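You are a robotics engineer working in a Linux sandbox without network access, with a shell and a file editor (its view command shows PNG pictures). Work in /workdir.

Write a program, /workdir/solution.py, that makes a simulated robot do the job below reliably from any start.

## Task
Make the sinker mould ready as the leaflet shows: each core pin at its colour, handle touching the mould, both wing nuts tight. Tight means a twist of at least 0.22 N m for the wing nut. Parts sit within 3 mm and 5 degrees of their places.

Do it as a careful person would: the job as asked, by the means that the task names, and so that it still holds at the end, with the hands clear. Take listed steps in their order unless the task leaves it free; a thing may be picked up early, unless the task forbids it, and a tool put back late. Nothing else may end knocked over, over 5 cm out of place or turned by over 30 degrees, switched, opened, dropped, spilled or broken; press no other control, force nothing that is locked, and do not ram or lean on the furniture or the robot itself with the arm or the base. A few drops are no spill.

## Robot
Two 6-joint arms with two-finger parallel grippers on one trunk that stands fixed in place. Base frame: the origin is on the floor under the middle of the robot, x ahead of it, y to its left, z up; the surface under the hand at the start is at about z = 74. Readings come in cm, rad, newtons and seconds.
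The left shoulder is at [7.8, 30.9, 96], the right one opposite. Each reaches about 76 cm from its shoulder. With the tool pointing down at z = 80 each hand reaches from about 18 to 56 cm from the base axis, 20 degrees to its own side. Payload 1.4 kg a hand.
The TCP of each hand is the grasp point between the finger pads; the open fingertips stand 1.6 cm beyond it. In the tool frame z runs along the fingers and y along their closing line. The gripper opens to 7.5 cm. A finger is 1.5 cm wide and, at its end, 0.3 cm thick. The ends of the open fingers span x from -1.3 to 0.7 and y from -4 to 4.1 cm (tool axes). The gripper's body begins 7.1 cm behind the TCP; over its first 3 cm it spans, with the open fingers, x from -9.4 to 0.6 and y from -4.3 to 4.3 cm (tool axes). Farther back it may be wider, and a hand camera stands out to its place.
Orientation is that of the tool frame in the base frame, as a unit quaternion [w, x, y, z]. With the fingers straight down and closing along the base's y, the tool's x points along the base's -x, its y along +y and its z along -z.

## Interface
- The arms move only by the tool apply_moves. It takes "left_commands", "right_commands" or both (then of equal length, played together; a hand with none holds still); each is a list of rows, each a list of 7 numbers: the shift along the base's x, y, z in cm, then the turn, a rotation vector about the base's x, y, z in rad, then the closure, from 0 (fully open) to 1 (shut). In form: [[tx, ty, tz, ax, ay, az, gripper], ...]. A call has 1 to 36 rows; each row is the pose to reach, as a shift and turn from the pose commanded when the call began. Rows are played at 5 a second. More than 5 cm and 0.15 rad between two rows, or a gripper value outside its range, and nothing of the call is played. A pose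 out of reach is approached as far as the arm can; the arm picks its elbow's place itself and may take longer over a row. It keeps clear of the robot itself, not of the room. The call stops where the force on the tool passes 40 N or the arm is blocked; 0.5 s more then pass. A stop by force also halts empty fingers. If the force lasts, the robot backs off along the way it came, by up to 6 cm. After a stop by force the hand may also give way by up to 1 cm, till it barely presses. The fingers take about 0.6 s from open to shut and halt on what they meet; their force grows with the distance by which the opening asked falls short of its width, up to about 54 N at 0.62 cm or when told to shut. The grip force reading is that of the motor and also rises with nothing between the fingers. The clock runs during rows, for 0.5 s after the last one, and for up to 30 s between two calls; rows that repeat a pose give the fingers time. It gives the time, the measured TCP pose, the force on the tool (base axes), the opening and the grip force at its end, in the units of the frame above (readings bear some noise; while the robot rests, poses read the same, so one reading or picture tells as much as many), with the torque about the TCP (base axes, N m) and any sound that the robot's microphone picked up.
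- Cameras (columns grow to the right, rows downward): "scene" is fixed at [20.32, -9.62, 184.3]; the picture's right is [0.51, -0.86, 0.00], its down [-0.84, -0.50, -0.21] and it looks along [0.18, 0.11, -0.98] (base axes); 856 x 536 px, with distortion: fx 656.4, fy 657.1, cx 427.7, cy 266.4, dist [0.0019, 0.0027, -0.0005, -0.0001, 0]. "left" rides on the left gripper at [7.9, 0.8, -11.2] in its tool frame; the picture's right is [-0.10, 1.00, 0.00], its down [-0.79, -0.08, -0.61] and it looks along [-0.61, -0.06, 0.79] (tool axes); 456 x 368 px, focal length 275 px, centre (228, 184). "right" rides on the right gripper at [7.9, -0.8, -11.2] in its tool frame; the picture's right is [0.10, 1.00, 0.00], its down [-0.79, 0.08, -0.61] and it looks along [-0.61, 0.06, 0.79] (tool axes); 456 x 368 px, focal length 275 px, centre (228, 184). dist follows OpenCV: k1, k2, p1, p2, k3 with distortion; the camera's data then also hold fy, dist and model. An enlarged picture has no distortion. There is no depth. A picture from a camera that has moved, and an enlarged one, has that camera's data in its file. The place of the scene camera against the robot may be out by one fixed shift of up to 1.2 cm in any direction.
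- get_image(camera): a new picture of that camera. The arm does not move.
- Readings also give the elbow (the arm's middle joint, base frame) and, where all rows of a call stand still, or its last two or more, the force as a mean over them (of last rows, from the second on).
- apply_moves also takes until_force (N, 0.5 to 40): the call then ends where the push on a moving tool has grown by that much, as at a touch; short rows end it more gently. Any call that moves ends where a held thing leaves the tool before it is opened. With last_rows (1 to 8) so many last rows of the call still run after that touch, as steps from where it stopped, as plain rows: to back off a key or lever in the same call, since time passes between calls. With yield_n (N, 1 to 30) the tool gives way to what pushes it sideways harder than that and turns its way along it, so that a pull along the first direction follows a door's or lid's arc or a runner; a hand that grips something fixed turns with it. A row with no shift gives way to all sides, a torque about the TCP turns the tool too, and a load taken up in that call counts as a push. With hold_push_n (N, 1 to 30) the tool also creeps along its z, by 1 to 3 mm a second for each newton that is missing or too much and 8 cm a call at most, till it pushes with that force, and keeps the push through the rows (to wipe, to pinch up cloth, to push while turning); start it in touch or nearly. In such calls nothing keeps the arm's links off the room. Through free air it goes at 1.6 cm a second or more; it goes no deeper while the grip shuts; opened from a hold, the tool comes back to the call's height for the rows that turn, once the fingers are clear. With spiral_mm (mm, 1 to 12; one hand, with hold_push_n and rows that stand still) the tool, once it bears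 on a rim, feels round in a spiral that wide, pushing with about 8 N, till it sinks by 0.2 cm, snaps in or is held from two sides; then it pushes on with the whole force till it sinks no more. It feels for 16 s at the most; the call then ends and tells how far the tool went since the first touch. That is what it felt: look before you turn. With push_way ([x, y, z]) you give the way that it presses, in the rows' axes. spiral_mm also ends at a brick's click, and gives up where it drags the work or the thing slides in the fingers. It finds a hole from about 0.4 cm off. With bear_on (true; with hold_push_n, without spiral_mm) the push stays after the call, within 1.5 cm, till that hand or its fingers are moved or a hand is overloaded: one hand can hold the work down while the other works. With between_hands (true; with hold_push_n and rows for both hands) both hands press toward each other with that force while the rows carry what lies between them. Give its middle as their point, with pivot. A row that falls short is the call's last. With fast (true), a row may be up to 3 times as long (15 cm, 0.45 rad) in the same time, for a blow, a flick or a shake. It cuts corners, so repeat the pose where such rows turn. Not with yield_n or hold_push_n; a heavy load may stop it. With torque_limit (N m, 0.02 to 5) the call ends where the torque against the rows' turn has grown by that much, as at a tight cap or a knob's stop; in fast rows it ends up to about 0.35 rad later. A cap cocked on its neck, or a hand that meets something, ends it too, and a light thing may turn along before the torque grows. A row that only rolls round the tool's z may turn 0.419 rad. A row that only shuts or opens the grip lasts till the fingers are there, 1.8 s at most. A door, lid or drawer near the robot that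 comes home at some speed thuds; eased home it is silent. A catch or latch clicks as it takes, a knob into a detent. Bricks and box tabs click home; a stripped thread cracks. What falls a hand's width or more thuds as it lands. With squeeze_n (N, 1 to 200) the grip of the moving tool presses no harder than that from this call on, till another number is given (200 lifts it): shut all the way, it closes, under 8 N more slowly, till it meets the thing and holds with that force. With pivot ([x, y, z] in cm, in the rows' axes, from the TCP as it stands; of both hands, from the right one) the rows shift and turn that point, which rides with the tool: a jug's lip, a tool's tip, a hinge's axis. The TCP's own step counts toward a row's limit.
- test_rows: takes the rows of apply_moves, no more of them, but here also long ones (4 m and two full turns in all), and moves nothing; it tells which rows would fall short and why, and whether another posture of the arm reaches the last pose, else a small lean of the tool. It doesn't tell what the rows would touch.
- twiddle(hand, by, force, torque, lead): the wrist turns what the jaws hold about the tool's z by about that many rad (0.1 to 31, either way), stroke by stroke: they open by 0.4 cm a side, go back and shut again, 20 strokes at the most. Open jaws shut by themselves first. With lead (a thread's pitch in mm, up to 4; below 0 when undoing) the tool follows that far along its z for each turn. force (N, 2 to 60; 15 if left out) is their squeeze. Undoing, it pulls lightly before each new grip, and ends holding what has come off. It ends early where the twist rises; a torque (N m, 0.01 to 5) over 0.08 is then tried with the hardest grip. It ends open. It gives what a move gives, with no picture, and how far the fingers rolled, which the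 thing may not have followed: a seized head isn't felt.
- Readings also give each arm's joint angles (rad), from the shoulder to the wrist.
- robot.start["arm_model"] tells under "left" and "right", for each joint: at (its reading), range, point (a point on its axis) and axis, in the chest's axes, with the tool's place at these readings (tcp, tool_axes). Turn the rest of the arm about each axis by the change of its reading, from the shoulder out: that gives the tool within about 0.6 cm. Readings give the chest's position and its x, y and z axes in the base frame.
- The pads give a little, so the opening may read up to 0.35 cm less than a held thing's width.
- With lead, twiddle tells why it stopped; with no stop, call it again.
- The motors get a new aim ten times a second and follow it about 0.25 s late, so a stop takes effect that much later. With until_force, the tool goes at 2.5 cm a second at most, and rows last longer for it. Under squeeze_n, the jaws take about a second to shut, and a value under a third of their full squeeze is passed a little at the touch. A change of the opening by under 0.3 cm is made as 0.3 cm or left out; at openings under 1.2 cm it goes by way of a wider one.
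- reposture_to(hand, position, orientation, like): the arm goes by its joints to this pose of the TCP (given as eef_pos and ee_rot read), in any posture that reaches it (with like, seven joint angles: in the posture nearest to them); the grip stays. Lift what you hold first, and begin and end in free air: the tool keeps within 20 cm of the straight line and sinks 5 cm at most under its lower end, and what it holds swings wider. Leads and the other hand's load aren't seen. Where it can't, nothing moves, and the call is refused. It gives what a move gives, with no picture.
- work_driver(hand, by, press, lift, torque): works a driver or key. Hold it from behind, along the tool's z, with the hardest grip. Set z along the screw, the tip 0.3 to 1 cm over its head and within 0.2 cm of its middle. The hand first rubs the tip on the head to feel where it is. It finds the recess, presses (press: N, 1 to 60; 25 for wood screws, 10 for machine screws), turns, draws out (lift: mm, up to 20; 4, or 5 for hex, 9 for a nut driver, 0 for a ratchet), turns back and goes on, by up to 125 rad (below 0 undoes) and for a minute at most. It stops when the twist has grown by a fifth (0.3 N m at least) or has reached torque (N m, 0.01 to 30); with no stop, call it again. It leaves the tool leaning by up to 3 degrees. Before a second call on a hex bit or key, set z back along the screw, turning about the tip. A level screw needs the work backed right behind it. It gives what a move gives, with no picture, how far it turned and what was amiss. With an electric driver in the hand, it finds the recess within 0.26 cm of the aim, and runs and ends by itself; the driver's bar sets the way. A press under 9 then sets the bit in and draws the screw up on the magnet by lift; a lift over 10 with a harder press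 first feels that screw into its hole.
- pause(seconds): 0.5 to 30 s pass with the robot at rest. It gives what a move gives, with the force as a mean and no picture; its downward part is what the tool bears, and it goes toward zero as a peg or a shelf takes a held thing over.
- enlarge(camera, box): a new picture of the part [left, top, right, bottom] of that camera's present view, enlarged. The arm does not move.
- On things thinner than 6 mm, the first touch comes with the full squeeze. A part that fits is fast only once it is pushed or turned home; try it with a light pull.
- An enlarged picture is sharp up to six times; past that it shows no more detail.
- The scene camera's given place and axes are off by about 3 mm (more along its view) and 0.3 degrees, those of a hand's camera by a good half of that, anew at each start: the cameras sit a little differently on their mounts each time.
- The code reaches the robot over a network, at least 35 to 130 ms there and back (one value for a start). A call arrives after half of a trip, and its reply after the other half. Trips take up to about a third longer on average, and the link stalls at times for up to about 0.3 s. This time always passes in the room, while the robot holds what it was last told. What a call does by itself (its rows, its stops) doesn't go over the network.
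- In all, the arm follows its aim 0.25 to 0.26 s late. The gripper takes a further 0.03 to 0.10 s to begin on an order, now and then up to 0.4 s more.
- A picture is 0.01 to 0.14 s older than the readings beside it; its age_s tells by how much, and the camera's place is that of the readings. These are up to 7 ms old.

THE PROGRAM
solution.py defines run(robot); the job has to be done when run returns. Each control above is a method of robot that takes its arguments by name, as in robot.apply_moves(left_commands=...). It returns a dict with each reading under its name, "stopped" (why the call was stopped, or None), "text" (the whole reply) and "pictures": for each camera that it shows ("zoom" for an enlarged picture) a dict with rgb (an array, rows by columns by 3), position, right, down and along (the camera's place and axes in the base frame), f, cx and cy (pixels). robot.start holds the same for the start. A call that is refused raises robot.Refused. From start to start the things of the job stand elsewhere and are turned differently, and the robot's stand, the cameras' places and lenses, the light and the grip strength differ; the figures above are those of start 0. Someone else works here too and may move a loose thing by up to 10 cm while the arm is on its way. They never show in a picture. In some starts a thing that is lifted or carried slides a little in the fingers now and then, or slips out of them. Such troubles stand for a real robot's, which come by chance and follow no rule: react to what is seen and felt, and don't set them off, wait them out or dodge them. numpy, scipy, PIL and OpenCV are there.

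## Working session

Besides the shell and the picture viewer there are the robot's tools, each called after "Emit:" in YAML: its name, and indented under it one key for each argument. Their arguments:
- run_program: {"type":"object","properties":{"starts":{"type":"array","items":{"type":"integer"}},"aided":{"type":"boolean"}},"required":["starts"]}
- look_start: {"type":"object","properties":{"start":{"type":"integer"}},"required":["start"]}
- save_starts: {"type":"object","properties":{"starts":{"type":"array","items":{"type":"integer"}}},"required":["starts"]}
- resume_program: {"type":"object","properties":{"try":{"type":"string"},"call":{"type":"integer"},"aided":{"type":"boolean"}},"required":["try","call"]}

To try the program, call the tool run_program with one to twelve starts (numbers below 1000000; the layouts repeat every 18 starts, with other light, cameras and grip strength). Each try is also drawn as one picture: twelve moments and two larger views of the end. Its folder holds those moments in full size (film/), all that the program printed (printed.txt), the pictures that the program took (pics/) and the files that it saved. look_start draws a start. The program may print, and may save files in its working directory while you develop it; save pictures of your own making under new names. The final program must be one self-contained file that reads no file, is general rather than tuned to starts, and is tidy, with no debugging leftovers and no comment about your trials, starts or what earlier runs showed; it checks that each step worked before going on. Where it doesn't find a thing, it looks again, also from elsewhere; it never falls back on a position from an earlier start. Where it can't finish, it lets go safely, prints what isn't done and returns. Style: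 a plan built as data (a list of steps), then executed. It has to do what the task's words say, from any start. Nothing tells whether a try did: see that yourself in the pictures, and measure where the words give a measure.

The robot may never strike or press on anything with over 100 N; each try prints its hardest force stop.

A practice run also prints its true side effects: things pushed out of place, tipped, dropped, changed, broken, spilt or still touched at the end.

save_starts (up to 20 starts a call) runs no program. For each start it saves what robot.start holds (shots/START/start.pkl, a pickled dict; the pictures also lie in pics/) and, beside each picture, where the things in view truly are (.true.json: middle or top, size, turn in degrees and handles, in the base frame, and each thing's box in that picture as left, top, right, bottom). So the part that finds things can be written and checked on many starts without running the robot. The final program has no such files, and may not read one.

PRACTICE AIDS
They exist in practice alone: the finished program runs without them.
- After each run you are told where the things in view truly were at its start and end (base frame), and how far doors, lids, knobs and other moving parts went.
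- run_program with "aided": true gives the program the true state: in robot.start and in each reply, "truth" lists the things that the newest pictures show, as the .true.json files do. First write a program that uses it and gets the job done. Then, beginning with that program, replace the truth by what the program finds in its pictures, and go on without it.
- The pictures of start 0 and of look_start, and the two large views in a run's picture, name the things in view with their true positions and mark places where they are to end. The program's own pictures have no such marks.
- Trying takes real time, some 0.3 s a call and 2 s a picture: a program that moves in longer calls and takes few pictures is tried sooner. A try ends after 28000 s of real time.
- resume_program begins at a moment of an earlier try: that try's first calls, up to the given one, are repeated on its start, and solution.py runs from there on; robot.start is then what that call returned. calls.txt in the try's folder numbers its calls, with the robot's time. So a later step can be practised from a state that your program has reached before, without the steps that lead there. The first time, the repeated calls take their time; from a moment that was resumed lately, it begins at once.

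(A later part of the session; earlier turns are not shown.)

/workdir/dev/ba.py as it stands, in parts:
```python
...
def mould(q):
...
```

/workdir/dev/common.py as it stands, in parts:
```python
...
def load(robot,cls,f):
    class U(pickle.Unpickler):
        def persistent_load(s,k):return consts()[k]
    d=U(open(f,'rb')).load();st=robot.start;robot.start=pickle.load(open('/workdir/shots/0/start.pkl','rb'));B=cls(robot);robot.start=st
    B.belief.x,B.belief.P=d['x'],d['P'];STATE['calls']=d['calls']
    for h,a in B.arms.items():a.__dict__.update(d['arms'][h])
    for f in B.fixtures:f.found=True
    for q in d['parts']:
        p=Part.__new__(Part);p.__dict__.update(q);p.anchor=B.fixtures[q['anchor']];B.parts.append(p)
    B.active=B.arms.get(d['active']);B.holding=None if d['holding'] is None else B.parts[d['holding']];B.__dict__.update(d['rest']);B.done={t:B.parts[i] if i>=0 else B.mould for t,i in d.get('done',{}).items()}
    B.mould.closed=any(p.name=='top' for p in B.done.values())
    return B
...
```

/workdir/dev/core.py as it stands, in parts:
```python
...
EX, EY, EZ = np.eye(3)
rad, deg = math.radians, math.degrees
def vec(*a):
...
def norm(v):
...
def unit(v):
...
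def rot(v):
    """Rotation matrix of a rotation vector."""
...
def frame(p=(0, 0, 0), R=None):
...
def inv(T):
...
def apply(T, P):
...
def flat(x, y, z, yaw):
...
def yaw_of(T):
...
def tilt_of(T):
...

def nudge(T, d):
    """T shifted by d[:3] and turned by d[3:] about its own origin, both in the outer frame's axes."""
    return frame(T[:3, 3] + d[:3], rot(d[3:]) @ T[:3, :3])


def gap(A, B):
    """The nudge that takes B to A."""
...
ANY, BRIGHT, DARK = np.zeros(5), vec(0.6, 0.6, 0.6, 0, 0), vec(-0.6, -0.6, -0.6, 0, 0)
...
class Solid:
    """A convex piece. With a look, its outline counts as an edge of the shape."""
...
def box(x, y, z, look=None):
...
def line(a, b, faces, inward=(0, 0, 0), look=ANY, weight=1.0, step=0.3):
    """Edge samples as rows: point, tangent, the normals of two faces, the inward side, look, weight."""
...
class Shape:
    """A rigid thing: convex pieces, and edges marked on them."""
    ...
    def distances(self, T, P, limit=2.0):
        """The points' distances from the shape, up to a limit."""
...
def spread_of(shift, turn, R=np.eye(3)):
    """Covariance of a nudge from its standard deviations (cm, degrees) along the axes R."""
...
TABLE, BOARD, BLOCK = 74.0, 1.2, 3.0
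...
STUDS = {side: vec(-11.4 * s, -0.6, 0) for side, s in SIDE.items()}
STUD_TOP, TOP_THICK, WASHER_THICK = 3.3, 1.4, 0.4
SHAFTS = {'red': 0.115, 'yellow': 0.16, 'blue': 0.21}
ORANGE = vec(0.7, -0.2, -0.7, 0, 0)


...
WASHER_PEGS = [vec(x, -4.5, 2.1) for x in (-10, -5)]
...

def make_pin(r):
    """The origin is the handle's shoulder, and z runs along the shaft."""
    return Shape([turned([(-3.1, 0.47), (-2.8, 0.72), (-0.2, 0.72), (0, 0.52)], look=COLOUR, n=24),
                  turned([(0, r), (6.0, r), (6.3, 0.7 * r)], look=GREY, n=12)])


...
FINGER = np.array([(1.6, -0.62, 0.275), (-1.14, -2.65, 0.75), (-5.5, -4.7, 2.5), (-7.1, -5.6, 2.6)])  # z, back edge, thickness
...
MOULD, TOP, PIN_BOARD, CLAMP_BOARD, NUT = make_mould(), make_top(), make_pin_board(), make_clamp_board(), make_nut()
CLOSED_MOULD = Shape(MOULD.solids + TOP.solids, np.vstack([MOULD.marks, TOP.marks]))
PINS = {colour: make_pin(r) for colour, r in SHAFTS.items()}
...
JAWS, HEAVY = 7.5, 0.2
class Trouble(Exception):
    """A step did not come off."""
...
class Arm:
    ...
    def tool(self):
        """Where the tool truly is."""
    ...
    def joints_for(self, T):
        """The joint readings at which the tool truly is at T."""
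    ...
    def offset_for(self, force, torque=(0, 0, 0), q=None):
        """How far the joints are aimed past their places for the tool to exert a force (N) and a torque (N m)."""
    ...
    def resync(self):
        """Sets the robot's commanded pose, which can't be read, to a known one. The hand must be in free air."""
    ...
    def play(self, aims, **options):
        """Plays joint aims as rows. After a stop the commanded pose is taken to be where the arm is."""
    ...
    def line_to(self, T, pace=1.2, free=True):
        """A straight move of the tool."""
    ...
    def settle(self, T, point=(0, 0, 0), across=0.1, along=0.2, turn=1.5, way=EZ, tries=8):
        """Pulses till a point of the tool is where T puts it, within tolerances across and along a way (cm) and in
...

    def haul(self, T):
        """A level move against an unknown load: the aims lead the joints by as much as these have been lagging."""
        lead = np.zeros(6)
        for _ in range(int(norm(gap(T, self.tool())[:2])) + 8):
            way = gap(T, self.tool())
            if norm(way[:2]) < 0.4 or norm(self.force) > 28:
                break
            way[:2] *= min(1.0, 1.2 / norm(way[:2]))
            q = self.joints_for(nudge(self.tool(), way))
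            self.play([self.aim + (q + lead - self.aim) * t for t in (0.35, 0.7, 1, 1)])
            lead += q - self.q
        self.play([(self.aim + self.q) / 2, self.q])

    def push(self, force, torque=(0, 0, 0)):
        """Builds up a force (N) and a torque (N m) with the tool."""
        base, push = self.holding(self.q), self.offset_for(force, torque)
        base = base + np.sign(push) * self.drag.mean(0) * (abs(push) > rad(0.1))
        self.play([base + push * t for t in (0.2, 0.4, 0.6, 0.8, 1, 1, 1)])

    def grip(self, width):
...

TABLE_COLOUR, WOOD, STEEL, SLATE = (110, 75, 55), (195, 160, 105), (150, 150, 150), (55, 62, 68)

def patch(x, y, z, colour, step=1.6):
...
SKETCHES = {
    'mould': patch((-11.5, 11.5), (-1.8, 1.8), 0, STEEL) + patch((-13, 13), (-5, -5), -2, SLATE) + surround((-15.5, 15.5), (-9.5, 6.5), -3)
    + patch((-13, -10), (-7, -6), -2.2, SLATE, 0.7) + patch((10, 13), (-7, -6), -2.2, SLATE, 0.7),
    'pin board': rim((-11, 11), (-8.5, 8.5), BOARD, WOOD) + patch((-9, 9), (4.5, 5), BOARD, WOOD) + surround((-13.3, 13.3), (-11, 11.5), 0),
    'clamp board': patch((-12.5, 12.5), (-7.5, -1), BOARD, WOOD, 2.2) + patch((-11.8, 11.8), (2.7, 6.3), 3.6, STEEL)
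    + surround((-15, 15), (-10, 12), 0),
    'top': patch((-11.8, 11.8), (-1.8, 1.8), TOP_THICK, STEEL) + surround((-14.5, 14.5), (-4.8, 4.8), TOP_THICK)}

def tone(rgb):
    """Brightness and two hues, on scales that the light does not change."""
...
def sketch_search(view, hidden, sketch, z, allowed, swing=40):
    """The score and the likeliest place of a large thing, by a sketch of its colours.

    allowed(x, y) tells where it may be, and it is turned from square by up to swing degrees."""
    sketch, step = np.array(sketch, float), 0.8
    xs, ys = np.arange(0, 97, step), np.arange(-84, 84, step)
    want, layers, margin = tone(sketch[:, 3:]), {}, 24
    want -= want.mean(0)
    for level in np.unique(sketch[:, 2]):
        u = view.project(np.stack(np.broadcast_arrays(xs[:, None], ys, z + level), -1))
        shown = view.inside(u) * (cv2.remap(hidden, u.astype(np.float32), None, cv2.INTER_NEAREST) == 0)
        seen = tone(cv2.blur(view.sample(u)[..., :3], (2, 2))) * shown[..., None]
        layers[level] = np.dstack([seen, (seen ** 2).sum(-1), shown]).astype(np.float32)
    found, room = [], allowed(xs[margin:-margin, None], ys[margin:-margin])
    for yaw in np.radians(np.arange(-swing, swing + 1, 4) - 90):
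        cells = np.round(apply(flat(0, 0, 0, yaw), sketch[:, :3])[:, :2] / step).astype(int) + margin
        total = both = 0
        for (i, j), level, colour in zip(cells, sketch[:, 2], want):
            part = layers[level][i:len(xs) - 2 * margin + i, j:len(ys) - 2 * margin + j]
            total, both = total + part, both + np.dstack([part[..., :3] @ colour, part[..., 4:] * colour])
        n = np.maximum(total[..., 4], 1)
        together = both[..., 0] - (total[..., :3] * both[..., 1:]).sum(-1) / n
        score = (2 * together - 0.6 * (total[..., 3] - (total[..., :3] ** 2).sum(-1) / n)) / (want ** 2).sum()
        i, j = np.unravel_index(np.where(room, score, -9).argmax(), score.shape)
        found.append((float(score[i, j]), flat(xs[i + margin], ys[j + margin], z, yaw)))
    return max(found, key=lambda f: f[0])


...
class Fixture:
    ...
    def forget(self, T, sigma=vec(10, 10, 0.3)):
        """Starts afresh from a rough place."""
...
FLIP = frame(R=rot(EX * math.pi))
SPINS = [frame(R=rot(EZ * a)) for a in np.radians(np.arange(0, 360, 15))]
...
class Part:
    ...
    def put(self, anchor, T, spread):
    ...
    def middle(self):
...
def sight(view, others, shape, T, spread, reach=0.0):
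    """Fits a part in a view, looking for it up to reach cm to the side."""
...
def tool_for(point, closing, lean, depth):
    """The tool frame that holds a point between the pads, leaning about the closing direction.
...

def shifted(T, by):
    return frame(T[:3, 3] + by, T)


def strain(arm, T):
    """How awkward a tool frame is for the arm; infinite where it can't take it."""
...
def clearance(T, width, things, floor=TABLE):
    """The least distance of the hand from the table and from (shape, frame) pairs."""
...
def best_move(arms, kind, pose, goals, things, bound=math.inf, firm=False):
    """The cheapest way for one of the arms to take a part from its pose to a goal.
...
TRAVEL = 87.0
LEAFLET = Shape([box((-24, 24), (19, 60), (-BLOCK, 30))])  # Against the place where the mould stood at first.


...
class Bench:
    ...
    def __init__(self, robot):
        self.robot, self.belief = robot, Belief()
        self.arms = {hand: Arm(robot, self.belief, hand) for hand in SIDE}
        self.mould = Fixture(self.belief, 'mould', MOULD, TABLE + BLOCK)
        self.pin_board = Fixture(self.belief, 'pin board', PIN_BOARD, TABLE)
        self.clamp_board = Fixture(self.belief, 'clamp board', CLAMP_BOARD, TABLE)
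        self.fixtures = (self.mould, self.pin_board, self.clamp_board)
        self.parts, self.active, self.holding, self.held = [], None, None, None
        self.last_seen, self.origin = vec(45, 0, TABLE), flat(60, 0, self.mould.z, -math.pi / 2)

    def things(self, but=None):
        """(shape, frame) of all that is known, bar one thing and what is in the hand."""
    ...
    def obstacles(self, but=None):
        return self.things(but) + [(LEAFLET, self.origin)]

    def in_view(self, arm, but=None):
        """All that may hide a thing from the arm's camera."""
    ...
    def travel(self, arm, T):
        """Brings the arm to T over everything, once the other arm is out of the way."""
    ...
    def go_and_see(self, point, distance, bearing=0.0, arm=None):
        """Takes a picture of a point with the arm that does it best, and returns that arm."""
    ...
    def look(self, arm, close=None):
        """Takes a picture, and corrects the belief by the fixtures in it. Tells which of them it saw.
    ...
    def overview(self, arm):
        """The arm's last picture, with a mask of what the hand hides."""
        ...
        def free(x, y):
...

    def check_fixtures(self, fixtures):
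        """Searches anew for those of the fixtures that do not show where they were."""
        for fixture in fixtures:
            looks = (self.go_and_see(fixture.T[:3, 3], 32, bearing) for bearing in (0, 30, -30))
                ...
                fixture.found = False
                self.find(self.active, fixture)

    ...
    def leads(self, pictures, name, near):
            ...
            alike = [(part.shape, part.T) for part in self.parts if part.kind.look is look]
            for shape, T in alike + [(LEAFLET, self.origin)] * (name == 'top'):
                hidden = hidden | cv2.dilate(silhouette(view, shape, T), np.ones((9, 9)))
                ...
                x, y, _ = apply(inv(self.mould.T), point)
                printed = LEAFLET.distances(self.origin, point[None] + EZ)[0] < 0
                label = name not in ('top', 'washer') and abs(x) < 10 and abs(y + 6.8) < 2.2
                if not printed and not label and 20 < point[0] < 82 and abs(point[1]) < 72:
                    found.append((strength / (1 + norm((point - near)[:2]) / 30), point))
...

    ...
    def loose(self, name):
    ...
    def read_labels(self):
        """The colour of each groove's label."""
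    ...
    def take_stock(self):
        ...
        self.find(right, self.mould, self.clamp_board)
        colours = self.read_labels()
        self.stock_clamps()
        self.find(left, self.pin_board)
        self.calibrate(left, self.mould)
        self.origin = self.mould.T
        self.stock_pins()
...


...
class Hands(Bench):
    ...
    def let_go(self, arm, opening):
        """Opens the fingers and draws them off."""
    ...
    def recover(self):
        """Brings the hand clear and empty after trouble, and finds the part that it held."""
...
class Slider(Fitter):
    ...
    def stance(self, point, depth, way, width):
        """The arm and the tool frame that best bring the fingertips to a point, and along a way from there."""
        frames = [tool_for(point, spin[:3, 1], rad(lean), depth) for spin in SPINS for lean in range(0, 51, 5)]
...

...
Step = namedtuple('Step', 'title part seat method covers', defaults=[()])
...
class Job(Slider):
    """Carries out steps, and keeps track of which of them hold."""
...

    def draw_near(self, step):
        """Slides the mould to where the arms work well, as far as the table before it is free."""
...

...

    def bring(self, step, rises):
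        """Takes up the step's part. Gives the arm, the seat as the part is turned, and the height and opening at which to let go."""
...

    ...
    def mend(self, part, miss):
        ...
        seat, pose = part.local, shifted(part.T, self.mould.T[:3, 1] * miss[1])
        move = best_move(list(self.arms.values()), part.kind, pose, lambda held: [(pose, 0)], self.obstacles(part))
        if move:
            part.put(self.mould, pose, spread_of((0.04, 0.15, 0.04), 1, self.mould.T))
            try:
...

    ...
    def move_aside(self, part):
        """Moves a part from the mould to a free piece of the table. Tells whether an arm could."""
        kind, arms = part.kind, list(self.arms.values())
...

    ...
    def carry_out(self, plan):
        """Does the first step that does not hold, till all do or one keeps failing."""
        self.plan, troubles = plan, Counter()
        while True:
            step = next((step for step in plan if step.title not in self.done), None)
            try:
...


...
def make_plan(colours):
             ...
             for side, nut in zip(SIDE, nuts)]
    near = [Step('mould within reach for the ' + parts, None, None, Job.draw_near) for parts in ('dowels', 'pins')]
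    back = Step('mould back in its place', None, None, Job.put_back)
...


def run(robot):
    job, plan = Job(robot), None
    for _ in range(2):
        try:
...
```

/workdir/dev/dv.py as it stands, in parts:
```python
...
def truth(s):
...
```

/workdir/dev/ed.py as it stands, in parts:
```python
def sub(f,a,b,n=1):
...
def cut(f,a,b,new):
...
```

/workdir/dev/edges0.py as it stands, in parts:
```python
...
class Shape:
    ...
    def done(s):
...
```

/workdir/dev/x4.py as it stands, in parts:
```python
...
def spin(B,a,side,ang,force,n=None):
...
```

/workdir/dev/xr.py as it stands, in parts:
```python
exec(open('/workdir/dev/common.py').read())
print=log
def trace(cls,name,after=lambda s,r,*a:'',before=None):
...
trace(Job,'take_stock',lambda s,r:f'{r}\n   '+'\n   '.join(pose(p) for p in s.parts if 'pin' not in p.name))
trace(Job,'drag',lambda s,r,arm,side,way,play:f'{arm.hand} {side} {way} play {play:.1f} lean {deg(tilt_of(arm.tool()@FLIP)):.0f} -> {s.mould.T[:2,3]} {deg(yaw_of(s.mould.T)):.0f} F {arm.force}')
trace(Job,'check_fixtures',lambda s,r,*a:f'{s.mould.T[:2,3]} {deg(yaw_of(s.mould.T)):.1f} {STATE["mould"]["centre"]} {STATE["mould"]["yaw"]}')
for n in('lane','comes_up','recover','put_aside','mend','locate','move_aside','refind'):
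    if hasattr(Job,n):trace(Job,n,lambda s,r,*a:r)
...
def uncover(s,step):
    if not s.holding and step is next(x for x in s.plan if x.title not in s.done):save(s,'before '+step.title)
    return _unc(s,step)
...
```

```bash
cd /workdir/dev; grep -A8 "< take_stock" ../runs/030_start13/log.txt | cut -c1-120; cat > t30.py <<'E'
from dv import *
for s in range(18):
    t=[t for t in truth(s) if t['name']=='mould top'][0];c=vec(*t['centre'][:2])-(6,-30)
    print(s,t['centre'][:2],t['yaw'],'r %.1f'%norm(c),'skew %.0f'%(t['yaw']+90-deg(math.atan2(c[1],c[0]))),end=' | ')
E
./r t30.py; ./r pc.py 030_start13 3 10 20 30
```

```text
[106 114s] < take_stock ['blue', 'red', 'yellow', 'red', 'blue', 'yellow']
   top [ 65.9 -41.3  76.9] tilt 0 yaw -90
   washer [ 56.9 -31.2  76.1] tilt 0 yaw -90
   washer [ 56.9 -36.2  76.1] tilt 0 yaw -90
   dowel [67.1 25.8 76.6] tilt 0 yaw -88
   dowel [46.4 15.2 75.4] tilt 1 yaw -16
   nut [ 49.  -40.5  74.6] tilt 1 yaw 15
   nut [ 53.3 -54.1  75.8] tilt 1 yaw 94 cpu 34
[106 114s] CHECKPOINT before mould within reach for the dowels
0 [52.0, -36.5] -98.0 r 46.5 skew 0 | 1 [58.4, -25.6] -95.0 r 52.6 skew -10 | 2 [53.6, -36.1] -79.0 r 48.0 skew 18 | 3 [58.2, -38.5] -99.0 r 52.9 skew 0 | 4 [57.9, -39.8] -93.0 r 52.8 skew 8 | 5 [54.7, -35.9] -90.0 r 49.1 skew 7 | 6 [59.7, -32.3] -82.0 r 53.7 skew 10 | 7 [61.6, -33.3] -86.0 r 55.7 skew 7 | 8 [56.1, -27.7] -65.0 r 50.2 skew 22 | 9 [54.9, -34.0] -87.0 r 49.1 skew 8 | 10 [57.5, -36.0] -94.0 r 51.8 skew 3 | 11 [52.7, -35.7] -71.0 r 47.0 skew 26 | 12 [60.1, -34.2] -86.0 r 54.3 skew 8 | 13 [65.7, -42.8] -91.0 r 61.1 skew 11 | 14 [55.9, -36.2] -89.0 r 50.3 skew 8 | 15 [63.5, -28.5] -89.0 r 57.5 skew -0 | 16 [55.1, -34.9] -109.0 r 49.3 skew -13 | 17 [53.6, -27.3] -94.0 r 47.7 skew -7 | 
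```

View /workdir/shots/13/pics/000_scene.png

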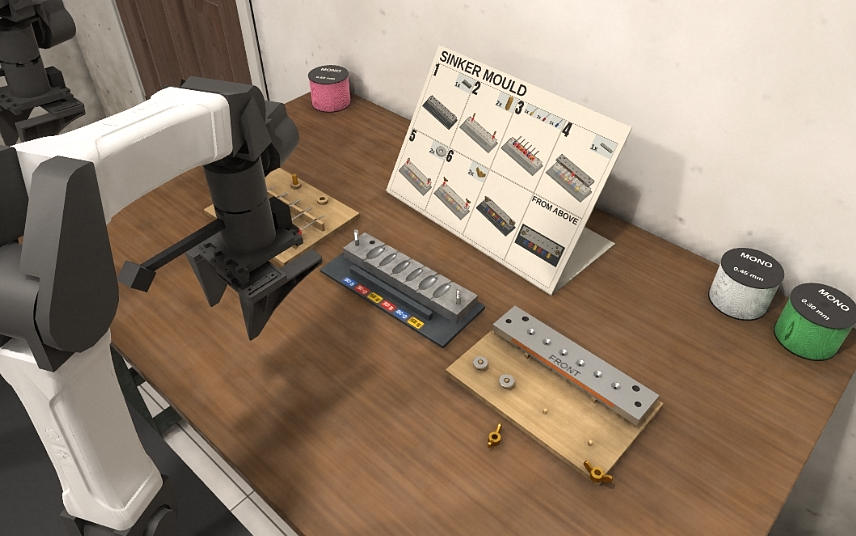

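```bash
cd /workdir/dev; cat ed.py; cat > p93_slide.py <<'E'
# ---------------------------------------------------------------- sliding the fixtures

HANDY = 46.0  # How far ahead of the robot the mould is easy to work on.
HANDLES = {'mould': [stud + (STUD_TOP - 0.7) * EZ for stud in STUDS.values()], 'clamp board': WASHER_PEGS[1:]}
FRONTS = {'mould': [vec(x, -2.8, -1.0) for x in (-11.4, 11.4)], 'clamp board': [vec(x, -8.5, 0.6) for x in (-10, 10)]}
FOOTING = 12.0  # The radius at which the table's friction holds a fixture against turning.


class Slider(Fitter):
    """Slides a fixture over the table, one end at a time."""

    def lanes(self, fixture, most):
        """For each thing on the table, how far, up to so much, the fixture can come toward the robot without nearing it."""
        low, high = fixture.shape.points.min(0), fixture.shape.points.max(0)
        rim = np.array([(x, low[1] + y, low[2] + 0.5) for x in np.linspace(low[0] - 1, high[0] + 1, 21) for y in (0, 4, 8)])
        lanes = {}
        for thing in (thing for thing in (*self.fixtures, *self.parts) if thing is not fixture):
            rooms = [thing.shape.distances(thing.T, apply(fixture.T, rim - way * EY)).min() for way in np.arange(0, most + 1)]
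            lanes[thing] = min([most] + [way - 1 for way, room in enumerate(rooms) if room < min(1.0, rooms[0] - 0.1)])
        return lanes

    def stance(self, point, depth, way, width, leans):
        """The arm and the tool frame that best bring the fingertips to a point, and along a way from there."""
        frames = [tool_for(point, spin[:3, 1], rad(lean), depth) for spin in SPINS for lean in leans]
        options = [(max(strain(arm, shifted(T, by)) for by in (0 * way, way, 2 * EZ)), arm, T) for arm in self.arms.values() for T in frames]
        for cost, arm, T in sorted(options, key=lambda option: option[0]):
            if cost < math.inf and clearance(T, width, self.obstacles()) > 0.2:
                return arm, T
        raise Trouble('neither arm can get at it')

    def approach(self, arm, fixture, T, width):
        """Brings the tool to a frame at the fixture from above."""
        pose, arm.closure = inv(fixture.T) @ T, 1 - width / JAWS
        self.travel(arm, shifted(T, 4.5 * EZ))
        if fixture not in self.look(arm):
            raise Trouble('it is not where it was')
        arm.line_to(shifted(fixture.T @ pose, 0.2 * EZ), 0.7)
        arm.settle(fixture.T @ pose, (0, 0, 1), 0.25, 0.18, 3)

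    def pull(self, fixture, handle, way):
        """Takes a stud or a peg between the fingers and draws it along."""
        arm, T = self.stance(apply(fixture.T, handle), 0.6, way, 4.4, range(0, 51, 5))
        self.approach(arm, fixture, T, 4.4)
        arm.grip(0)
        if not 0.4 < arm.width < 2.5:
            raise Trouble('the fingers missed their hold')
        self.drag(arm, fixture, handle, way, 0.0)
        self.let_go(arm, 4.4)

    def shove(self, fixture, front, way):
        """Pushes a point of the front along with the shut fingers, leaning so that their sloping edge stands upright."""
        ahead, point = fixture.T[:3, 1], apply(fixture.T, front)
        arm, T = self.stance(point - 1.6 * ahead, 0.3, way + ahead, 0, (35, 40))
        self.approach(arm, fixture, T, 0)
        self.drag(arm, fixture, front, way, ahead @ (apply(fixture.T, front) - apply(arm.tool(), (FINGER[0, 1], 0, FINGER[0, 0]))))
        arm.line_to(shifted(arm.tool(), -ahead), 0.5, free=False)
        arm.line_to(shifted(arm.tool(), 5 * EZ), 0.8, free=False)
        arm.resync()

    def drag(self, arm, fixture, point, way, play):
        """Moves the hand that bears on a point of the fixture after so much play, and reckons how the fixture follows."""
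        start, lever = shifted(arm.tool(), play * unit(way)), fixture.T[:3, :3] @ (point * (1, 1, 0))
        try:
            arm.haul(way + play * unit(way))
        finally:
            moved = gap(arm.tool(), start)[:3] * (1, 1, 0)
            turn = np.cross(lever, moved) / (FOOTING ** 2 + lever @ lever)
            fixture.forget(nudge(fixture.T, np.r_[moved + lever - rot(turn) @ lever, turn]), vec(0.8, 0.8, rad(4)))

    def slide_to(self, fixture, goal, method):
        """Pulls or shoves a fixture till it is about level with a goal frame. Tells whether it is."""
        for part in self.parts:
            if part.anchor is fixture and not part.home and not self.rides_on(part, fixture):
                part.put(self.pin_board, part.T, part.spread)
        points, way = (HANDLES[fixture.name], -goal[:3, 1]) if method == self.pull else (FRONTS[fixture.name], goal[:3, 1])
        least, idle = math.inf, 0
        while idle < 3:
            left = [way @ (apply(goal, point) - apply(fixture.T, point)) for point in points]
            if max(left) < 1.2:
                return True
            least, idle = min(least, sum(left)), idle + (sum(left) > least - 0.7)
            try:
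                method(fixture, points[np.argmax(left)], way * min(max(left), max(left) - min(left) + 6))
            except Trouble as trouble:
                print('sliding the %s: %s' % (fixture.name, trouble))
                self.recover()
            self.check_fixtures([fixture])
        return False

    def rides_on(self, part, fixture):
        under = part.middle() * (1, 1, 0) + (TABLE + 0.5) * EZ
        return fixture.shape.distances(fixture.T, under[None])[0] < 0
E
cat > e.py <<'E'
from ed import *
cut('p50_cell.py','    def haul(self','    def push(self','''    def haul(self, way):
        """A level move against an unknown load, with a force that grows for as long as the tool lags."""
        start, ahead, force, gone = self.tool(), unit(way), 0.0, 0.0
        for _ in range(int(norm(way)) + 12):
            if gone > norm(way) - 0.4 or force > 28:
                break
            goal = min(gone + 1.2, norm(way))
            q = self.joints_for(shifted(start, goal * ahead))
            aim = q + self.offset_for(force * ahead, q=q) + np.clip((q - self.q) / rad(0.25), -1, 1) * self.drag.mean(0)
            self.play([self.aim + (aim - self.aim) * t for t in (0.35, 0.7, 1, 1)])
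            gone = ahead @ gap(self.tool(), start)[:3]
            force += 3 * (goal - gone)
        self.play([(self.aim + self.q) / 2, self.q])

''')
sub('p70_parts.py','''def shifted(T, by):
    return frame(T[:3, 3] + by, T)


''','')
sub('p10_geom.py','def nudge(T, d):','''def shifted(T, by):
    return frame(T[:3, 3] + by, T)


def nudge(T, d):''')
# leaflet
sub('p40_shapes.py','def make_pin(r):','''def make_leaflet():
    """The origin is the middle of the lower edge of the sheet, which leans back."""
    face, marks = unit(np.cross(EX, SHEET)), line((-21, 0, 0.1), (21, 0, 0.1), [-EY, EZ], SHEET, BRIGHT, step=0.6)
    for s in (-1, 1):
        marks += line(21 * s * EX, 21 * s * EX + 20 * SHEET, [face], -s * EX, BRIGHT, step=0.6)
    return Shape([Solid([x * EX + corner for x in (-21, 21) for corner in (0 * EY, 19 * EY, 29.7 * SHEET)])], marks)


def make_pin(r):''')
sub('p40_shapes.py',"ORANGE = vec(0.7, -0.2, -0.7, 0, 0)","ORANGE = vec(0.7, -0.2, -0.7, 0, 0)\nSHEET = rot(EX * rad(58)) @ EY")
sub('p40_shapes.py',"CLOSED_MOULD = ","LEAFLET = make_leaflet()\nCLOSED_MOULD = ")
sub('p60_find.py',"TABLE_COLOUR, WOOD, STEEL, SLATE = (110, 75, 55), (195, 160, 105), (150, 150, 150), (55, 62, 68)","TABLE_COLOUR, WOOD, STEEL, SLATE, PAPER = (110, 75, 55), (195, 160, 105), (150, 150, 150), (55, 62, 68), (220, 215, 200)")
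sub('p60_find.py',"""    'top': patch(""","""    'leaflet': [(x, *(up * SHEET)[1:], *(PAPER if abs(x) < 21 and up > 0 else TABLE_COLOUR))
                for up in (-1.5, 1.5, 4) for x in (*range(-20, 21, 4), -22.5, 22.5, -24, 24)],
    'top': patch(""")
sub('p60_find.py',"""    xs, ys = np.arange(0, 97, step), np.arange(-84, 84, step)
    want, layers, margin = tone(sketch[:, 3:]), {}, 24
""","""    want, layers, margin = tone(sketch[:, 3:]), {}, int(np.hypot(*sketch.T[:2]).max() / step) + 2
    xs, ys = (np.arange(a - margin * step, b + margin * step, step) for a, b in ((19, 88), (-65, 65)))
""")
sub('p80_work.py',"""LEAFLET = Shape([box((-24, 24), (19, 60), (-BLOCK, 30))])  # Against the place where the mould stood at first.
""","")
sub('p80_work.py',"self.last_seen, self.origin = vec(45, 0, TABLE), flat(60, 0, self.mould.z, -math.pi / 2)","self.last_seen, self.origins, self.leaflet = vec(45, 0, TABLE), {}, flat(85, 0, TABLE, -math.pi / 2)")
sub('p80_work.py',"return self.things(but) + [(LEAFLET, self.origin)]","return self.things(but) + [(LEAFLET, self.leaflet)]")
sub('p80_work.py',"alike + [(LEAFLET, self.origin)] * (name == 'top'):","alike + [(LEAFLET, self.leaflet)]:")
sub('p80_work.py',"""                printed = LEAFLET.distances(self.origin, point[None] + EZ)[0] < 0
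""","")
sub('p80_work.py',"if not printed and not label and","if not label and")
sub('p80_work.py',"    def check_fixtures(self, fixtures):",'''    def find_leaflet(self):
        """Finds the leaflet that stands behind the mould, so that the hands keep off it."""
        self.leaflet = self.mould.T @ frame((0, 15, -BLOCK))
        for bearing in (0, 25, -25):
            arm = self.go_and_see(apply(self.mould.T, (0, 9, 0)), 40, bearing)
            view, hidden = self.overview(arm)
            T = sketch_search(view, hidden, SKETCHES['leaflet'], TABLE, lambda x, y: (x > self.mould.T[0, 3]) & (abs(y) < 40))[1]
            seen = sight(view, self.in_view(arm), LEAFLET, T, spread_of((1.5, 1.5, 0.2), (0.3, 0.3, 4)), 1.5)
            if seen.quality > 0.6 and seen.count > 50:
                self.leaflet = seen.T
                return

    def check_fixtures(self, fixtures):''')
sub('p80_work.py',"""        colours = self.read_labels()
""","""        self.find_leaflet()
        colours = self.read_labels()
""")
sub('p80_work.py',"self.origin = self.mould.T","self.origins = {fixture.name: fixture.T for fixture in self.fixtures}")
cut('p95_job.py','    def draw_near(self','    def bring(self','''    def draw_mould(self, step):
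        """Slides the mould to where the arms work well, as far as the table before it is free."""
        way = min(self.lanes(self.mould, self.mould.T[0, 3] - HANDY).values())
        if way > 2.5:
            self.slide_to(self.mould, self.mould.T @ frame(-way * EY), self.pull)
        self.done[step.title] = self.mould

    def draw_board(self, step):
        """Slides the clamp board nearer while the top lies on it beyond the arms' reach."""
        board = self.clamp_board
        for top in 2 * self.loose('top'):
            if self.rides_on(top, board) and not self.hold_for(top, top.T):
                for thing, way in self.lanes(board, 6).items():
                    if way < 6 and thing in self.parts:
                        self.move_aside(thing)
                self.slide_to(board, board.T @ frame(-min(self.lanes(board, 6).values()) * EY), self.pull)
        self.done[step.title] = board

    def put_back(self, step, fixture):
        if not self.slide_to(fixture, self.origins[fixture.name] @ frame(-1.5 * EY), self.shove):
            raise Trouble('the %s would not slide back' % fixture.name)
        self.done[step.title] = fixture

    def return_mould(self, step):
        self.put_back(step, self.mould)

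    def return_board(self, step):
        self.put_back(step, self.clamp_board)

    def hold_for(self, part, pose):
        """A move that grips a part in a pose and lets go of it there, or None."""
        return best_move(list(self.arms.values()), part.kind, pose, lambda held: [(pose, 0)], self.obstacles(part))

''')
sub('p95_job.py',"move = best_move(list(self.arms.values()), part.kind, pose, lambda held: [(pose, 0)], self.obstacles(part))\n        if move:\n            part.put(self.mould, pose","move = self.hold_for(part, pose)\n        if move:\n            part.put(self.mould, pose")
sub('p95_job.py','"""Moves a part from the mould to a free piece','"""Moves a part to a free piece')
sub('p95_job.py',"step = next((step for step in plan if step.title not in self.done), None)","step = next((step for step in plan if step.title not in self.done and (step.part or troubles[step.title] < 2)), None)")
sub('p95_job.py','"""Does the first step that does not hold, till all do or one keeps failing."""','"""Does the first step that does not hold, till all do or one keeps failing. One that fits no part is then passed over."""')
cut('p95_job.py',"    near = [Step(","\n\ndef run(",'''    near = [Step('mould within reach for the ' + parts, None, None, Job.draw_mould) for parts in ('dowels', 'pins')]
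    return [near[0], *dowels, near[1], *pins,
            Step('top within reach', None, None, Job.draw_board), *top, Step('clamp board in its place', None, None, Job.return_board),
            *washers, *nuts, *tight, Step('mould in its place', None, None, Job.return_mould)]
''')
sub('xr.py',"trace(Job,'drag',lambda s,r,arm,side,way,play:f'{arm.hand} {side} {way} play {play:.1f} lean {deg(tilt_of(arm.tool()@FLIP)):.0f} -> {s.mould.T[:2,3]} {deg(yaw_of(s.mould.T)):.0f} F {arm.force}')",
 "trace(Job,'drag',lambda s,r,arm,f,pt,way,play:f'{arm.hand} {f.name} {pt} {way} play {play:.1f} lean {deg(tilt_of(arm.tool()@FLIP)):.0f} -> {f.T[:2,3]} {deg(yaw_of(f.T)):.0f} F {arm.force}')\ntrace(Job,'find_leaflet',lambda s,r:f'{apply(inv(s.mould.T),s.leaflet[:3,3])} {deg(yaw_of(inv(s.mould.T)@s.leaflet)):.0f}')")
sub('xr.py',"""lambda s,r,*a:f'{s.mould.T[:2,3]} {deg(yaw_of(s.mould.T)):.1f} {STATE["mould"]["centre"]} {STATE["mould"]["yaw"]}')""","""lambda s,r,F:f'{F[0].T[:2,3]} {deg(yaw_of(F[0].T)):.1f} {[(t["centre"],t["yaw"]) for t in STATE["truth"] if F[0].name in t["name"] and "top" not in t["name"]]}')""")
sub('xr.py',"for n in('lane',","for n in(")
sub('xr.py',"    if not s.holding and step is next(x for x in s.plan if x.title not in s.done):save","    if not s.holding:save")
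sub('common.py',"    B.mould.closed=any(","""    if 'origin' in B.__dict__:
        B.origins={f.name:f.T for f in B.fixtures}|{'mould':B.origin};B.leaflet=B.origin@frame((0,17,-3))
    B.mould.closed=any(""")
E
./r e.py; python build.py xr.py; python -m pyflakes core.py 2>/dev/null | head; echo 030_start13/ck679.pkl > resume.txt; grep CHECKP ../runs/030_start13/log.txt | sed -n 9,13p
```

```text
def sub(f,a,b,n=1):
    f='/workdir/dev/'+f;s=open(f).read();assert a in s,(f,a);open(f,'w').write(s.replace(a,b,n))
def cut(f,a,b,new):
    "replace from a up to (not including) b"
    f='/workdir/dev/'+f;s=open(f).read();i=s.index(a);j=s.index(b,i+1) if b else len(s);open(f,'w').write(s[:i]+new+s[j:])
[583 373s] CHECKPOINT before blue pin in groove 5
[632 402s] CHECKPOINT before yellow pin in groove 6
[679 428s] CHECKPOINT before top on the mould
[699 447s] CHECKPOINT before top on the mould
[729 471s] CHECKPOINT before top on the mould
```

Emit:
resume_program:
  try: "030_start13"
  call: 679
  aided: true

```text
start 13: the program ran to its end; ended at 2332 s after 1091 calls; force stops 0; side effects: none; picture: runs/031_start13/film.png
truly, at the start (base frame, cm): sinker mould middle [61.6, -11.3, 77.1], turned -88.0 degrees; blue core pin middle [59.8, 21.9, 76.8], turned -89.0 degrees; red core pin middle [59.7, 25.5, 76.8], turned -89.0 degrees; yellow core pin middle [59.6, 29.1, 76.8], turned -89.0 degrees; red core pin middle [60.0, 11.1, 76.8], turned -89.0 degrees; blue core pin middle [59.8, 18.3, 76.8], turned -89.0 degrees; yellow core pin middle [59.9, 14.7, 76.8], turned -89.0 degrees; brass dowel middle [68.2, 24.3, 76.6], turned 91.0 degrees; brass dowel middle [47.3, 14.0, 75.4], turned -101.0 degrees; mould top middle [65.7, -42.8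, 76.9], turned -91.0 degrees; thick washer middle [56.9, -32.6, 76.1], turned 89.0 degrees; thick washer middle [56.8, -37.6, 76.1], turned 89.0 degrees; wing nut middle [48.8, -41.7, 75.0], turned -166.0 degrees; wing nut middle [52.8, -55.3, 76.2], turned -88.0 degrees; pin board middle [61.1, 20.1, 75.5], turned -89.0 degrees
truly, at the end (base frame, cm): sinker mould middle [60.5, -10.0, 77.1], turned -89.0 degrees; blue core pin middle [61.3, -2.5, 77.0], turned -89.0 degrees; red core pin middle [61.3, -5.5, 77.0], turned -89.0 degrees; yellow core pin middle [61.4, -8.5, 77.0], turned -90.0 degrees; red core pin middle [61.4, -11.5, 77.0], turned -89.0 degrees; blue core pin middle [61.4, -14.5, 77.0], turned -89.0 degrees; yellow core pin middle [61.5, -17.5, 77.0], turned -89.0 degrees; brass dowel middle [64.3, -19.7, 76.8], turned 46.0 degrees; mould top middle [62.7, -10.0, 77.7], turned -89.0 degrees; thick washer middle [61.8, 1.4, 78.6], turned 135.0 degrees; thick washer middle [62.1, -21.4, 78.6], turned 92.0 degrees; wing nut middle [61.8, 1.4, 79.8], turned -165.0 degrees; wing nut middle [62.1, -21.4, 79.8], turned -27.0 degrees; clamp board middle [59.6, -43.1, 75.2], turned -90.0 degrees
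calls 1770 real 1046 s cpu 50
[1770 1046s] The mould is ready.
```

```bash
cd /workdir/dev; ./S 031; grep -E "< drag|< check_fix|move_aside|plan_route (top|nut)" ../runs/031_start13/log.txt | cut -c1-200
```

```text
== 031_start13 1770 calls 1046s
  679:tw (set_d1,SURP1,drag1,check1) 726:to (press3,mend2) 839:cb (SURP1,drag1,check1) 856:lw 916:rw 973:ln 1041:rn 1099:lnT (take_14,tq2) 1311:rnT (take_14,tq2) 1510:mi 
  1521 apply_moves stopped in row 4 (right hand): the arm was blocked (hand on something outside); the commanded 
   (SURP1) 
  1521 sliding the mould: stopped in row 4 (right hand): the arm was blocked (hand on something outside); the commanded pose is now the measured on
   (check4,SURP3,drag3,mend3) 
  1770 The mould is ready.
[708 283s] < move_aside True 
[720 293s] < drag right clamp board [-5.  -4.5  2.1] [-6.    0.01 -0.  ] play 0.0 lean 14 -> [ 55.74 -40.4 ] -81 F [ 0.8 -0.4  0. ] 
[726 296s] < check_fixtures [ 56.13 -40.07] -78.0 [([56.1, -41.4, 75.2], -80.0)] 
[747 305s] < plan_route top [ 60.6 -39.1  76.9] tilt 0 yaw -78 right cost 3.6 lean 14 w 5.7 open 7.5 rel 7.1 goal lean 0 goal lean 14 stop None 
[849 385s] < drag right clamp board [-10.   -8.5   0.6] [5.6  0.01 0.  ] play 0.8 lean 35 -> [ 60.57 -41.5 ] -86 F [0.3 0.2 1.3] 
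[856 389s] < check_fixtures [ 59.92 -41.73] -88.8 [([59.6, -43.1, 75.2], -90.0)] 
[978 463s] < plan_route nut [30.1  0.1 74.5] tilt 1 yaw 45 right cost 1.4 lean 16 w 1.7 open 4.1 rel 3.1 goal lean 0 goal lean 17 stop None 
[1046 496s] < plan_route nut [ 52.  -54.6  75.8] tilt 1 yaw 95 right cost 2.2 lean 24 w 1.7 open 4.1 rel 3.1 goal lean 0 goal lean 24 stop None 
[1527 897s] < check_fixtures [47.63 -9.6 ] -82.7 [([46.1, -11.0, 77.1], -84.0)] 
[1543 915s] < drag left mould [-11.4  -2.8  -1. ] [7.55 0.44 0.  ] play 0.9 lean 34 -> [51.36 -8.5 ] -100 F [ 2.3 -3.4  1.5] 
[1548 918s] < check_fixtures [51.77 -9.06] -98.8 [([50.3, -9.9, 77.1], -100.0)] 
[1568 942s] < drag right mould [11.4 -2.8 -1. ] [10.79  0.64  0.  ] play 0.7 lean 35 -> [57.85 -8.15] -75 F [-0.9 -0.1  1.1] 
[1573 946s] < check_fixtures [58.42 -8.88] -75.3 [([57.0, -10.8, 77.1], -76.0)] 
[1588 962s] < drag left mould [-11.4  -2.8  -1. ] [5.49 0.32 0.  ] play 0.9 lean 37 -> [61.64 -8.74] -89 F [ 6.9 -4.7  0.2] 
[1593 965s] < check_fixtures [61.98 -8.46] -87.9 [([60.5, -10.0, 77.1], -89.0)] 
```

Emit:
run_program:
  starts: [17,1,16,3]
  aided: true

```text
start 17: the program ran to its end; ended at 1529 s after 1409 calls; force stops 0; side effects: none; picture: runs/032_start17/film.png
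truly, at the start (base frame, cm): sinker mould middle [45.5, 6.1, 77.1], turned -92.0 degrees; blue core pin middle [49.9, 39.7, 76.8], turned -83.0 degrees; red core pin middle [49.5, 43.3, 76.8], turned -83.0 degrees; yellow core pin middle [49.0, 46.9, 76.8], turned -83.0 degrees; red core pin middle [51.3, 29.0, 76.8], turned -83.0 degrees; blue core pin middle [50.4, 36.2, 76.8], turned -83.0 degrees; yellow core pin middle [50.8, 32.6, 76.8], turned -83.0 degrees; brass dowel middle [58.1, 43.0, 76.6], turned 97.0 degrees; brass dowel middle [67.7, 31.2, 75.4], turned -142.0 degrees; mould top middle [53.6, -27.3, 76.9], turned -94.0 degrees; thick washer middle [45.4, -16.6, 76.1], turned 86.0 degrees; thick washer middle [45.0, -21.6, 76.1], turned 86.0 degrees; wing nut middle [39.1, -26.8, 75.0], turned 50.0 degrees; wing nut middle [38.1, -39.8, 74.9], turned -66.0 degrees; pin board middle [51.4, 38.1, 75.5], turned -83.0 degrees; clamp board middle [49.1, -26.9, 75.2], turned -94.0 degrees
truly, at the end (base frame, cm): sinker mould middle [45.5, 6.1, 77.1], turned -92.0 degrees; blue core pin middle [46.5, 13.5, 77.0], turned -91.0 degrees; red core pin middle [46.3, 4.5, 77.0], turned -92.0 degrees; yellow core pin middle [46.4, 7.6, 77.0], turned -92.0 degrees; red core pin middle [46.5, 10.6, 77.0], turned -92.0 degrees; blue core pin middle [46.2, 1.6, 77.0], turned -92.0 degrees; yellow core pin middle [41.4, -1.3, 76.2], turned -117.0 degrees; brass dowel middle [49.4, 15.8, 76.8], turned 91.0 degrees; brass dowel middle [48.9, -3.8, 76.8], turned 167.0 degrees; mould top middle [53.3, 5.5, 75.2], turned -92.0 degrees; thick washer middle [45.4, -16.6, 76.1], turned 86.0 degrees; thick washer middle [45.0, -21.6, 76.1], turned 86.0 degrees; wing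 nut middle [39.1, -26.8, 75.0], turned 50.0 degrees; wing nut middle [38.1, -39.8, 74.9], turned -66.0 degrees; pin board middle [51.4, 38.1, 75.5], turned -83.0 degrees; clamp board middle [49.1, -26.9, 75.2], turned -94.0 degrees
calls 1409 real 915 s cpu 128
[1409 915s] Not done: yellow pin in groove 6; top on the mould; clamp board in its place; left washer on its stud; right washer on its stud; left nut

start 1: the program ran to its end; ended at 2240 s after 1643 calls; force stops 0; side effects: none; picture: runs/032_start1/film.png
truly, at the start (base frame, cm): sinker mould middle [48.6, 6.0, 77.1], turned -89.0 degrees; blue core pin middle [50.8, 36.5, 76.8], turned -84.0 degrees; red core pin middle [50.4, 40.1, 76.8], turned -84.0 degrees; yellow core pin middle [50.1, 43.7, 76.8], turned -84.0 degrees; red core pin middle [51.9, 25.8, 76.8], turned -84.0 degrees; blue core pin middle [51.2, 32.9, 76.8], turned -84.0 degrees; yellow core pin middle [51.5, 29.4, 76.8], turned -84.0 degrees; brass dowel middle [59.0, 39.6, 76.6], turned 96.0 degrees; brass dowel middle [45.7, 52.2, 75.4], turned 143.0 degrees; mould top middle [58.4, -25.6, 76.9], turned -95.0 degrees; thick washer middle [50.3, -14.9, 76.1], turned 85.0 degrees; thick washer middle [49.8, -19.8, 76.1], turned 85.0 degrees; wing nut middle [36.2, -24.3, 75.0], turned -13.0 degrees; wing nut middle [46.3, -40.6, 74.8], turned -8.0 degrees; pin board middle [52.3, 34.9, 75.5], turned -84.0 degrees; clamp board middle [53.9, -25.2, 75.2], turned -95.0 degrees
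truly, at the end (base frame, cm): sinker mould middle [47.2, 5.8, 77.1], turned -84.0 degrees; blue core pin middle [47.3, 13.3, 77.0], turned -84.0 degrees; red core pin middle [47.7, 10.3, 77.0], turned -84.0 degrees; yellow core pin middle [48.0, 7.3, 77.0], turned -84.0 degrees; red core pin middle [48.3, 4.4, 77.0], turned -84.0 degrees; blue core pin middle [48.6, 1.4, 77.0], turned -84.0 degrees; yellow core pin middle [48.9, -1.6, 77.0], turned -84.0 degrees; brass dowel middle [51.9, -3.6, 76.8], turned 39.0 degrees; brass dowel middle [49.9, 15.9, 76.8], turned 152.0 degrees; mould top middle [49.3, 6.0, 77.7], turned -84.0 degrees; thick washer middle [47.5, 17.2, 78.6], turned 111.0 degrees; thick washer middle [49.8, -5.4, 78.6], turned 82.0 degrees; wing nut middle [47.6, 17.3, 79.8], turned 18.0 degrees; wing nut middle [49.9, -5.4, 79.8], turned 135.0 degrees; pin board middle [52.3, 34.9, 75.5], turned -84.0 degrees; clamp board middle [53.8, -25.2, 75.2], turned -95.0 degrees
calls 1643 real 1245 s cpu 142
[1643 1244s] The mould is ready.

start 16: the program ran to its end; ended at 2347 s after 1700 calls; force stops 0; side effects: none; picture: runs/032_start16/film.png
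truly, at the start (base frame, cm): sinker mould middle [44.6, 1.4, 77.1], turned -93.0 degrees; blue core pin middle [46.7, 33.2, 76.8], turned -97.0 degrees; red core pin middle [47.1, 36.8, 76.8], turned -97.0 degrees; yellow core pin middle [47.5, 40.4, 76.8], turned -97.0 degrees; red core pin middle [45.4, 22.5, 76.8], turned -97.0 degrees; blue core pin middle [46.2, 29.6, 76.8], turned -97.0 degrees; yellow core pin middle [45.8, 26.1, 76.8], turned -97.0 degrees; brass dowel middle [55.4, 34.4, 76.6], turned 83.0 degrees; brass dowel middle [57.0, -2.6, 75.4], turned 12.0 degrees; mould top middle [55.1, -34.9, 76.9], turned -109.0 degrees; thick washer middle [49.9, -22.5, 76.1], turned 71.0 degrees; thick washer middle [48.2, -27.2, 76.1], turned 71.0 degrees; wing nut middle [40.6, -29.1, 74.8], turned -104.0 degrees; wing nut middle [38.5, -37.2, 74.8], turned 87.0 degrees; pin board middle [47.7, 31.3, 75.5], turned -97.0 degrees; clamp board middle [50.9, -33.4, 75.2], turned -109.0 degrees
truly, at the end (base frame, cm): sinker mould middle [44.6, 1.4, 77.1], turned -93.0 degrees; blue core pin middle [45.2, -3.1, 77.0], turned -93.0 degrees; red core pin middle [45.4, -0.1, 77.0], turned -93.0 degrees; yellow core pin middle [45.1, -6.1, 77.0], turned -93.0 degrees; red core pin middle [45.7, 5.8, 77.0], turned -93.0 degrees; blue core pin middle [45.9, 8.8, 77.0], turned -93.0 degrees; yellow core pin middle [45.6, 2.9, 77.0], turned -93.0 degrees; brass dowel middle [48.8, 11.0, 76.8], turned 120.0 degrees; brass dowel middle [47.8, -8.6, 76.8], turned 53.0 degrees; mould top middle [46.7, 1.3, 77.7], turned -93.0 degrees; thick washer middle [46.7, 12.6, 78.6], turned 100.0 degrees; thick washer middle [45.5, -10.1, 78.6], turned 27.0 degrees; wing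 nut middle [45.5, -10.1, 79.8], turned -47.0 degrees; wing nut middle [46.7, 12.7, 79.8], turned 120.0 degrees; pin board middle [47.7, 31.3, 75.5], turned -97.0 degrees; clamp board middle [50.9, -33.4, 75.2], turned -109.0 degrees
calls 1700 real 1318 s cpu 136
[1700 1318s] The mould is ready.

start 3: the program ran to its end; ended at 1912 s after 1379 calls; force stops 0; side effects: none; picture: runs/032_start3/film.png
truly, at the start (base frame, cm): sinker mould middle [44.0, -5.6, 77.1], turned -92.0 degrees; blue core pin middle [47.9, 30.2, 76.8], turned -95.0 degrees; red core pin middle [48.3, 33.8, 76.8], turned -95.0 degrees; yellow core pin middle [48.6, 37.4, 76.8], turned -95.0 degrees; red core pin middle [46.9, 19.5, 76.8], turned -95.0 degrees; blue core pin middle [47.6, 26.6, 76.8], turned -95.0 degrees; yellow core pin middle [47.3, 23.0, 76.8], turned -95.0 degrees; brass dowel middle [56.6, 31.6, 76.6], turned 85.0 degrees; brass dowel middle [60.7, 5.6, 75.4], turned 153.0 degrees; mould top middle [58.2, -38.5, 76.9], turned -99.0 degrees; thick washer middle [50.9, -27.2, 76.1], turned 81.0 degrees; thick washer middle [50.1, -32.1, 76.1], turned 81.0 degrees; wing nut middle [36.3, -36.3, 75.0], turned -153.0 degrees; wing nut middle [45.7, -51.4, 75.3], turned 81.0 degrees; pin board middle [49.1, 28.3, 75.5], turned -95.0 degrees; clamp board middle [53.7, -37.8, 75.2], turned -99.0 degrees
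truly, at the end (base frame, cm): sinker mould middle [44.0, -5.7, 77.1], turned -92.0 degrees; blue core pin middle [44.7, -10.2, 77.0], turned -92.0 degrees; red core pin middle [44.8, -7.2, 77.0], turned -93.0 degrees; yellow core pin middle [44.5, -13.2, 77.0], turned -93.0 degrees; red core pin middle [45.1, -1.2, 77.0], turned -93.0 degrees; blue core pin middle [45.2, 1.8, 77.0], turned -92.0 degrees; yellow core pin middle [44.9, -4.2, 77.0], turned -92.0 degrees; brass dowel middle [48.1, 4.0, 76.8], turned 76.0 degrees; brass dowel middle [47.3, -15.6, 76.8], turned 121.0 degrees; mould top middle [46.1, -5.7, 77.7], turned -92.0 degrees; thick washer middle [45.0, -17.1, 78.6], turned 58.0 degrees; thick washer middle [46.0, 5.6, 78.6], turned 118.0 degrees; wing nut middle [45.0, -17.1, 79.8], turned 173.0 degrees; wing nut middle [46.0, 5.7, 79.8], turned -165.0 degrees; clamp board middle [53.7, -37.8, 75.2], turned -99.0 degrees; pin board middle [49.1, 28.3, 75.5], turned -95.0 degrees
calls 1379 real 1050 s cpu 99
[1379 1050s] The mould is ready.
```

```bash
cd /workdir/dev; ./S 032; grep -h "< find_leaflet" ../runs/032*/log.txt
```

```text
== 032_start1 1643 calls 1244s
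  (rec6) 134:mw (SURP2,drag2,check2) 173:ld (touch1) 391:rd 442:mw 442:1 487:2 533:3 593:4 640:5 690:6 752:tw 752:to (press3,mend2) 863:cb 863:lw 918:rw 956:ln 1021:rn (set_d2) 1140:lnT (take_14,tq2) 1340:rnT (take_14,tq2) 1561:mi 
  1571 apply_moves stopped in row 4 (left hand): the arm was blocked (hand on something outside); the commanded p
   (SURP1) 
  1571 sliding the mould: stopped in row 4 (left hand): the arm was blocked (hand on something outside); the commanded pose is now the measured one
   (check2,SURP1,drag1) 
  1643 The mould is ready.
== 032_start16 1700 calls 1318s
  (rec3) 120:mw 120:ld 178:rd 230:mw 230:1 299:2 364:3 441:4 487:5 535:6 594:tw 594:to (press4,mend3,rec1) 
  717 top on the mould: not as it should be: top on the mould
   721:to (press1) 830:cb 830:lw 895:rw 945:ln (set_d1) 1068:rn (set_d2) 1195:lnT (take_14,tq2) 1395:rnT (take_14,tq2) 1601:mi (mend1) 
  1700 The mould is ready.
== 032_start17 1409 calls 915s
  (rec3) 110:mw 110:ld 161:rd 228:mw 228:1 291:2 349:3 412:4 470:5 533:6 591:tw 591:to 
  634 top on the mould: the mould is not where it was
   (rec1) 644:to (mend3,rec1) 
  663 top on the mould: not as it should be: blue pin in groove 1
   667:1 
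  948 blue pin in groove 1: the blue pin would not lie in its groove
   (rec1) 960:1 (check1) 1036:to (mend3,rec1) 
  1060 top on the mould: not as it should be: red pin in groove 2
   1064:2 1125:to (mend3,rec1) 
  1149 top on the mould: not as it should be: yellow pin in groove 3
   1153:3 (check1) 1216:to (mend3,rec1) 
  1242 top on the mould: not as it should be: red pin in groove 4
   1246:4 1287:to (mend3,rec1) 
  1310 top on the mould: not as it should be: blue pin in groove 5
   1314:5 1373:to (mend3,rec1) 
  1403 top on the mould: not as it should be: yellow pin in groove 6
  1409 Not done: yellow pin in groove 6; top on the mould; clamp board in its place; left washer on its stud; right washer on its stud; left nut on
== 032_start3 1379 calls 1050s
  (rec6) 134:mw 134:ld 193:rd 264:mw 264:1 319:2 376:3 433:4 475:5 524:6 569:tw 569:to (press2,mend1) 685:cb 685:lw 739:rw 787:ln (touch1) 860:rn 924:lnT (take_14,tq2) 1119:rnT (take_14,tq2) 1319:mi 
  1379 The mould is ready.
[34 45s] < find_leaflet [ 3.23 18.05 -3.19] -2 
[34 44s] < find_leaflet [-4.15 22.72 -2.79] -7 
[34 40s] < find_leaflet [-0.77 20.15 -3.17] 8 
[34 43s] < find_leaflet [-2.68 22.49 -3.26] -3 
```

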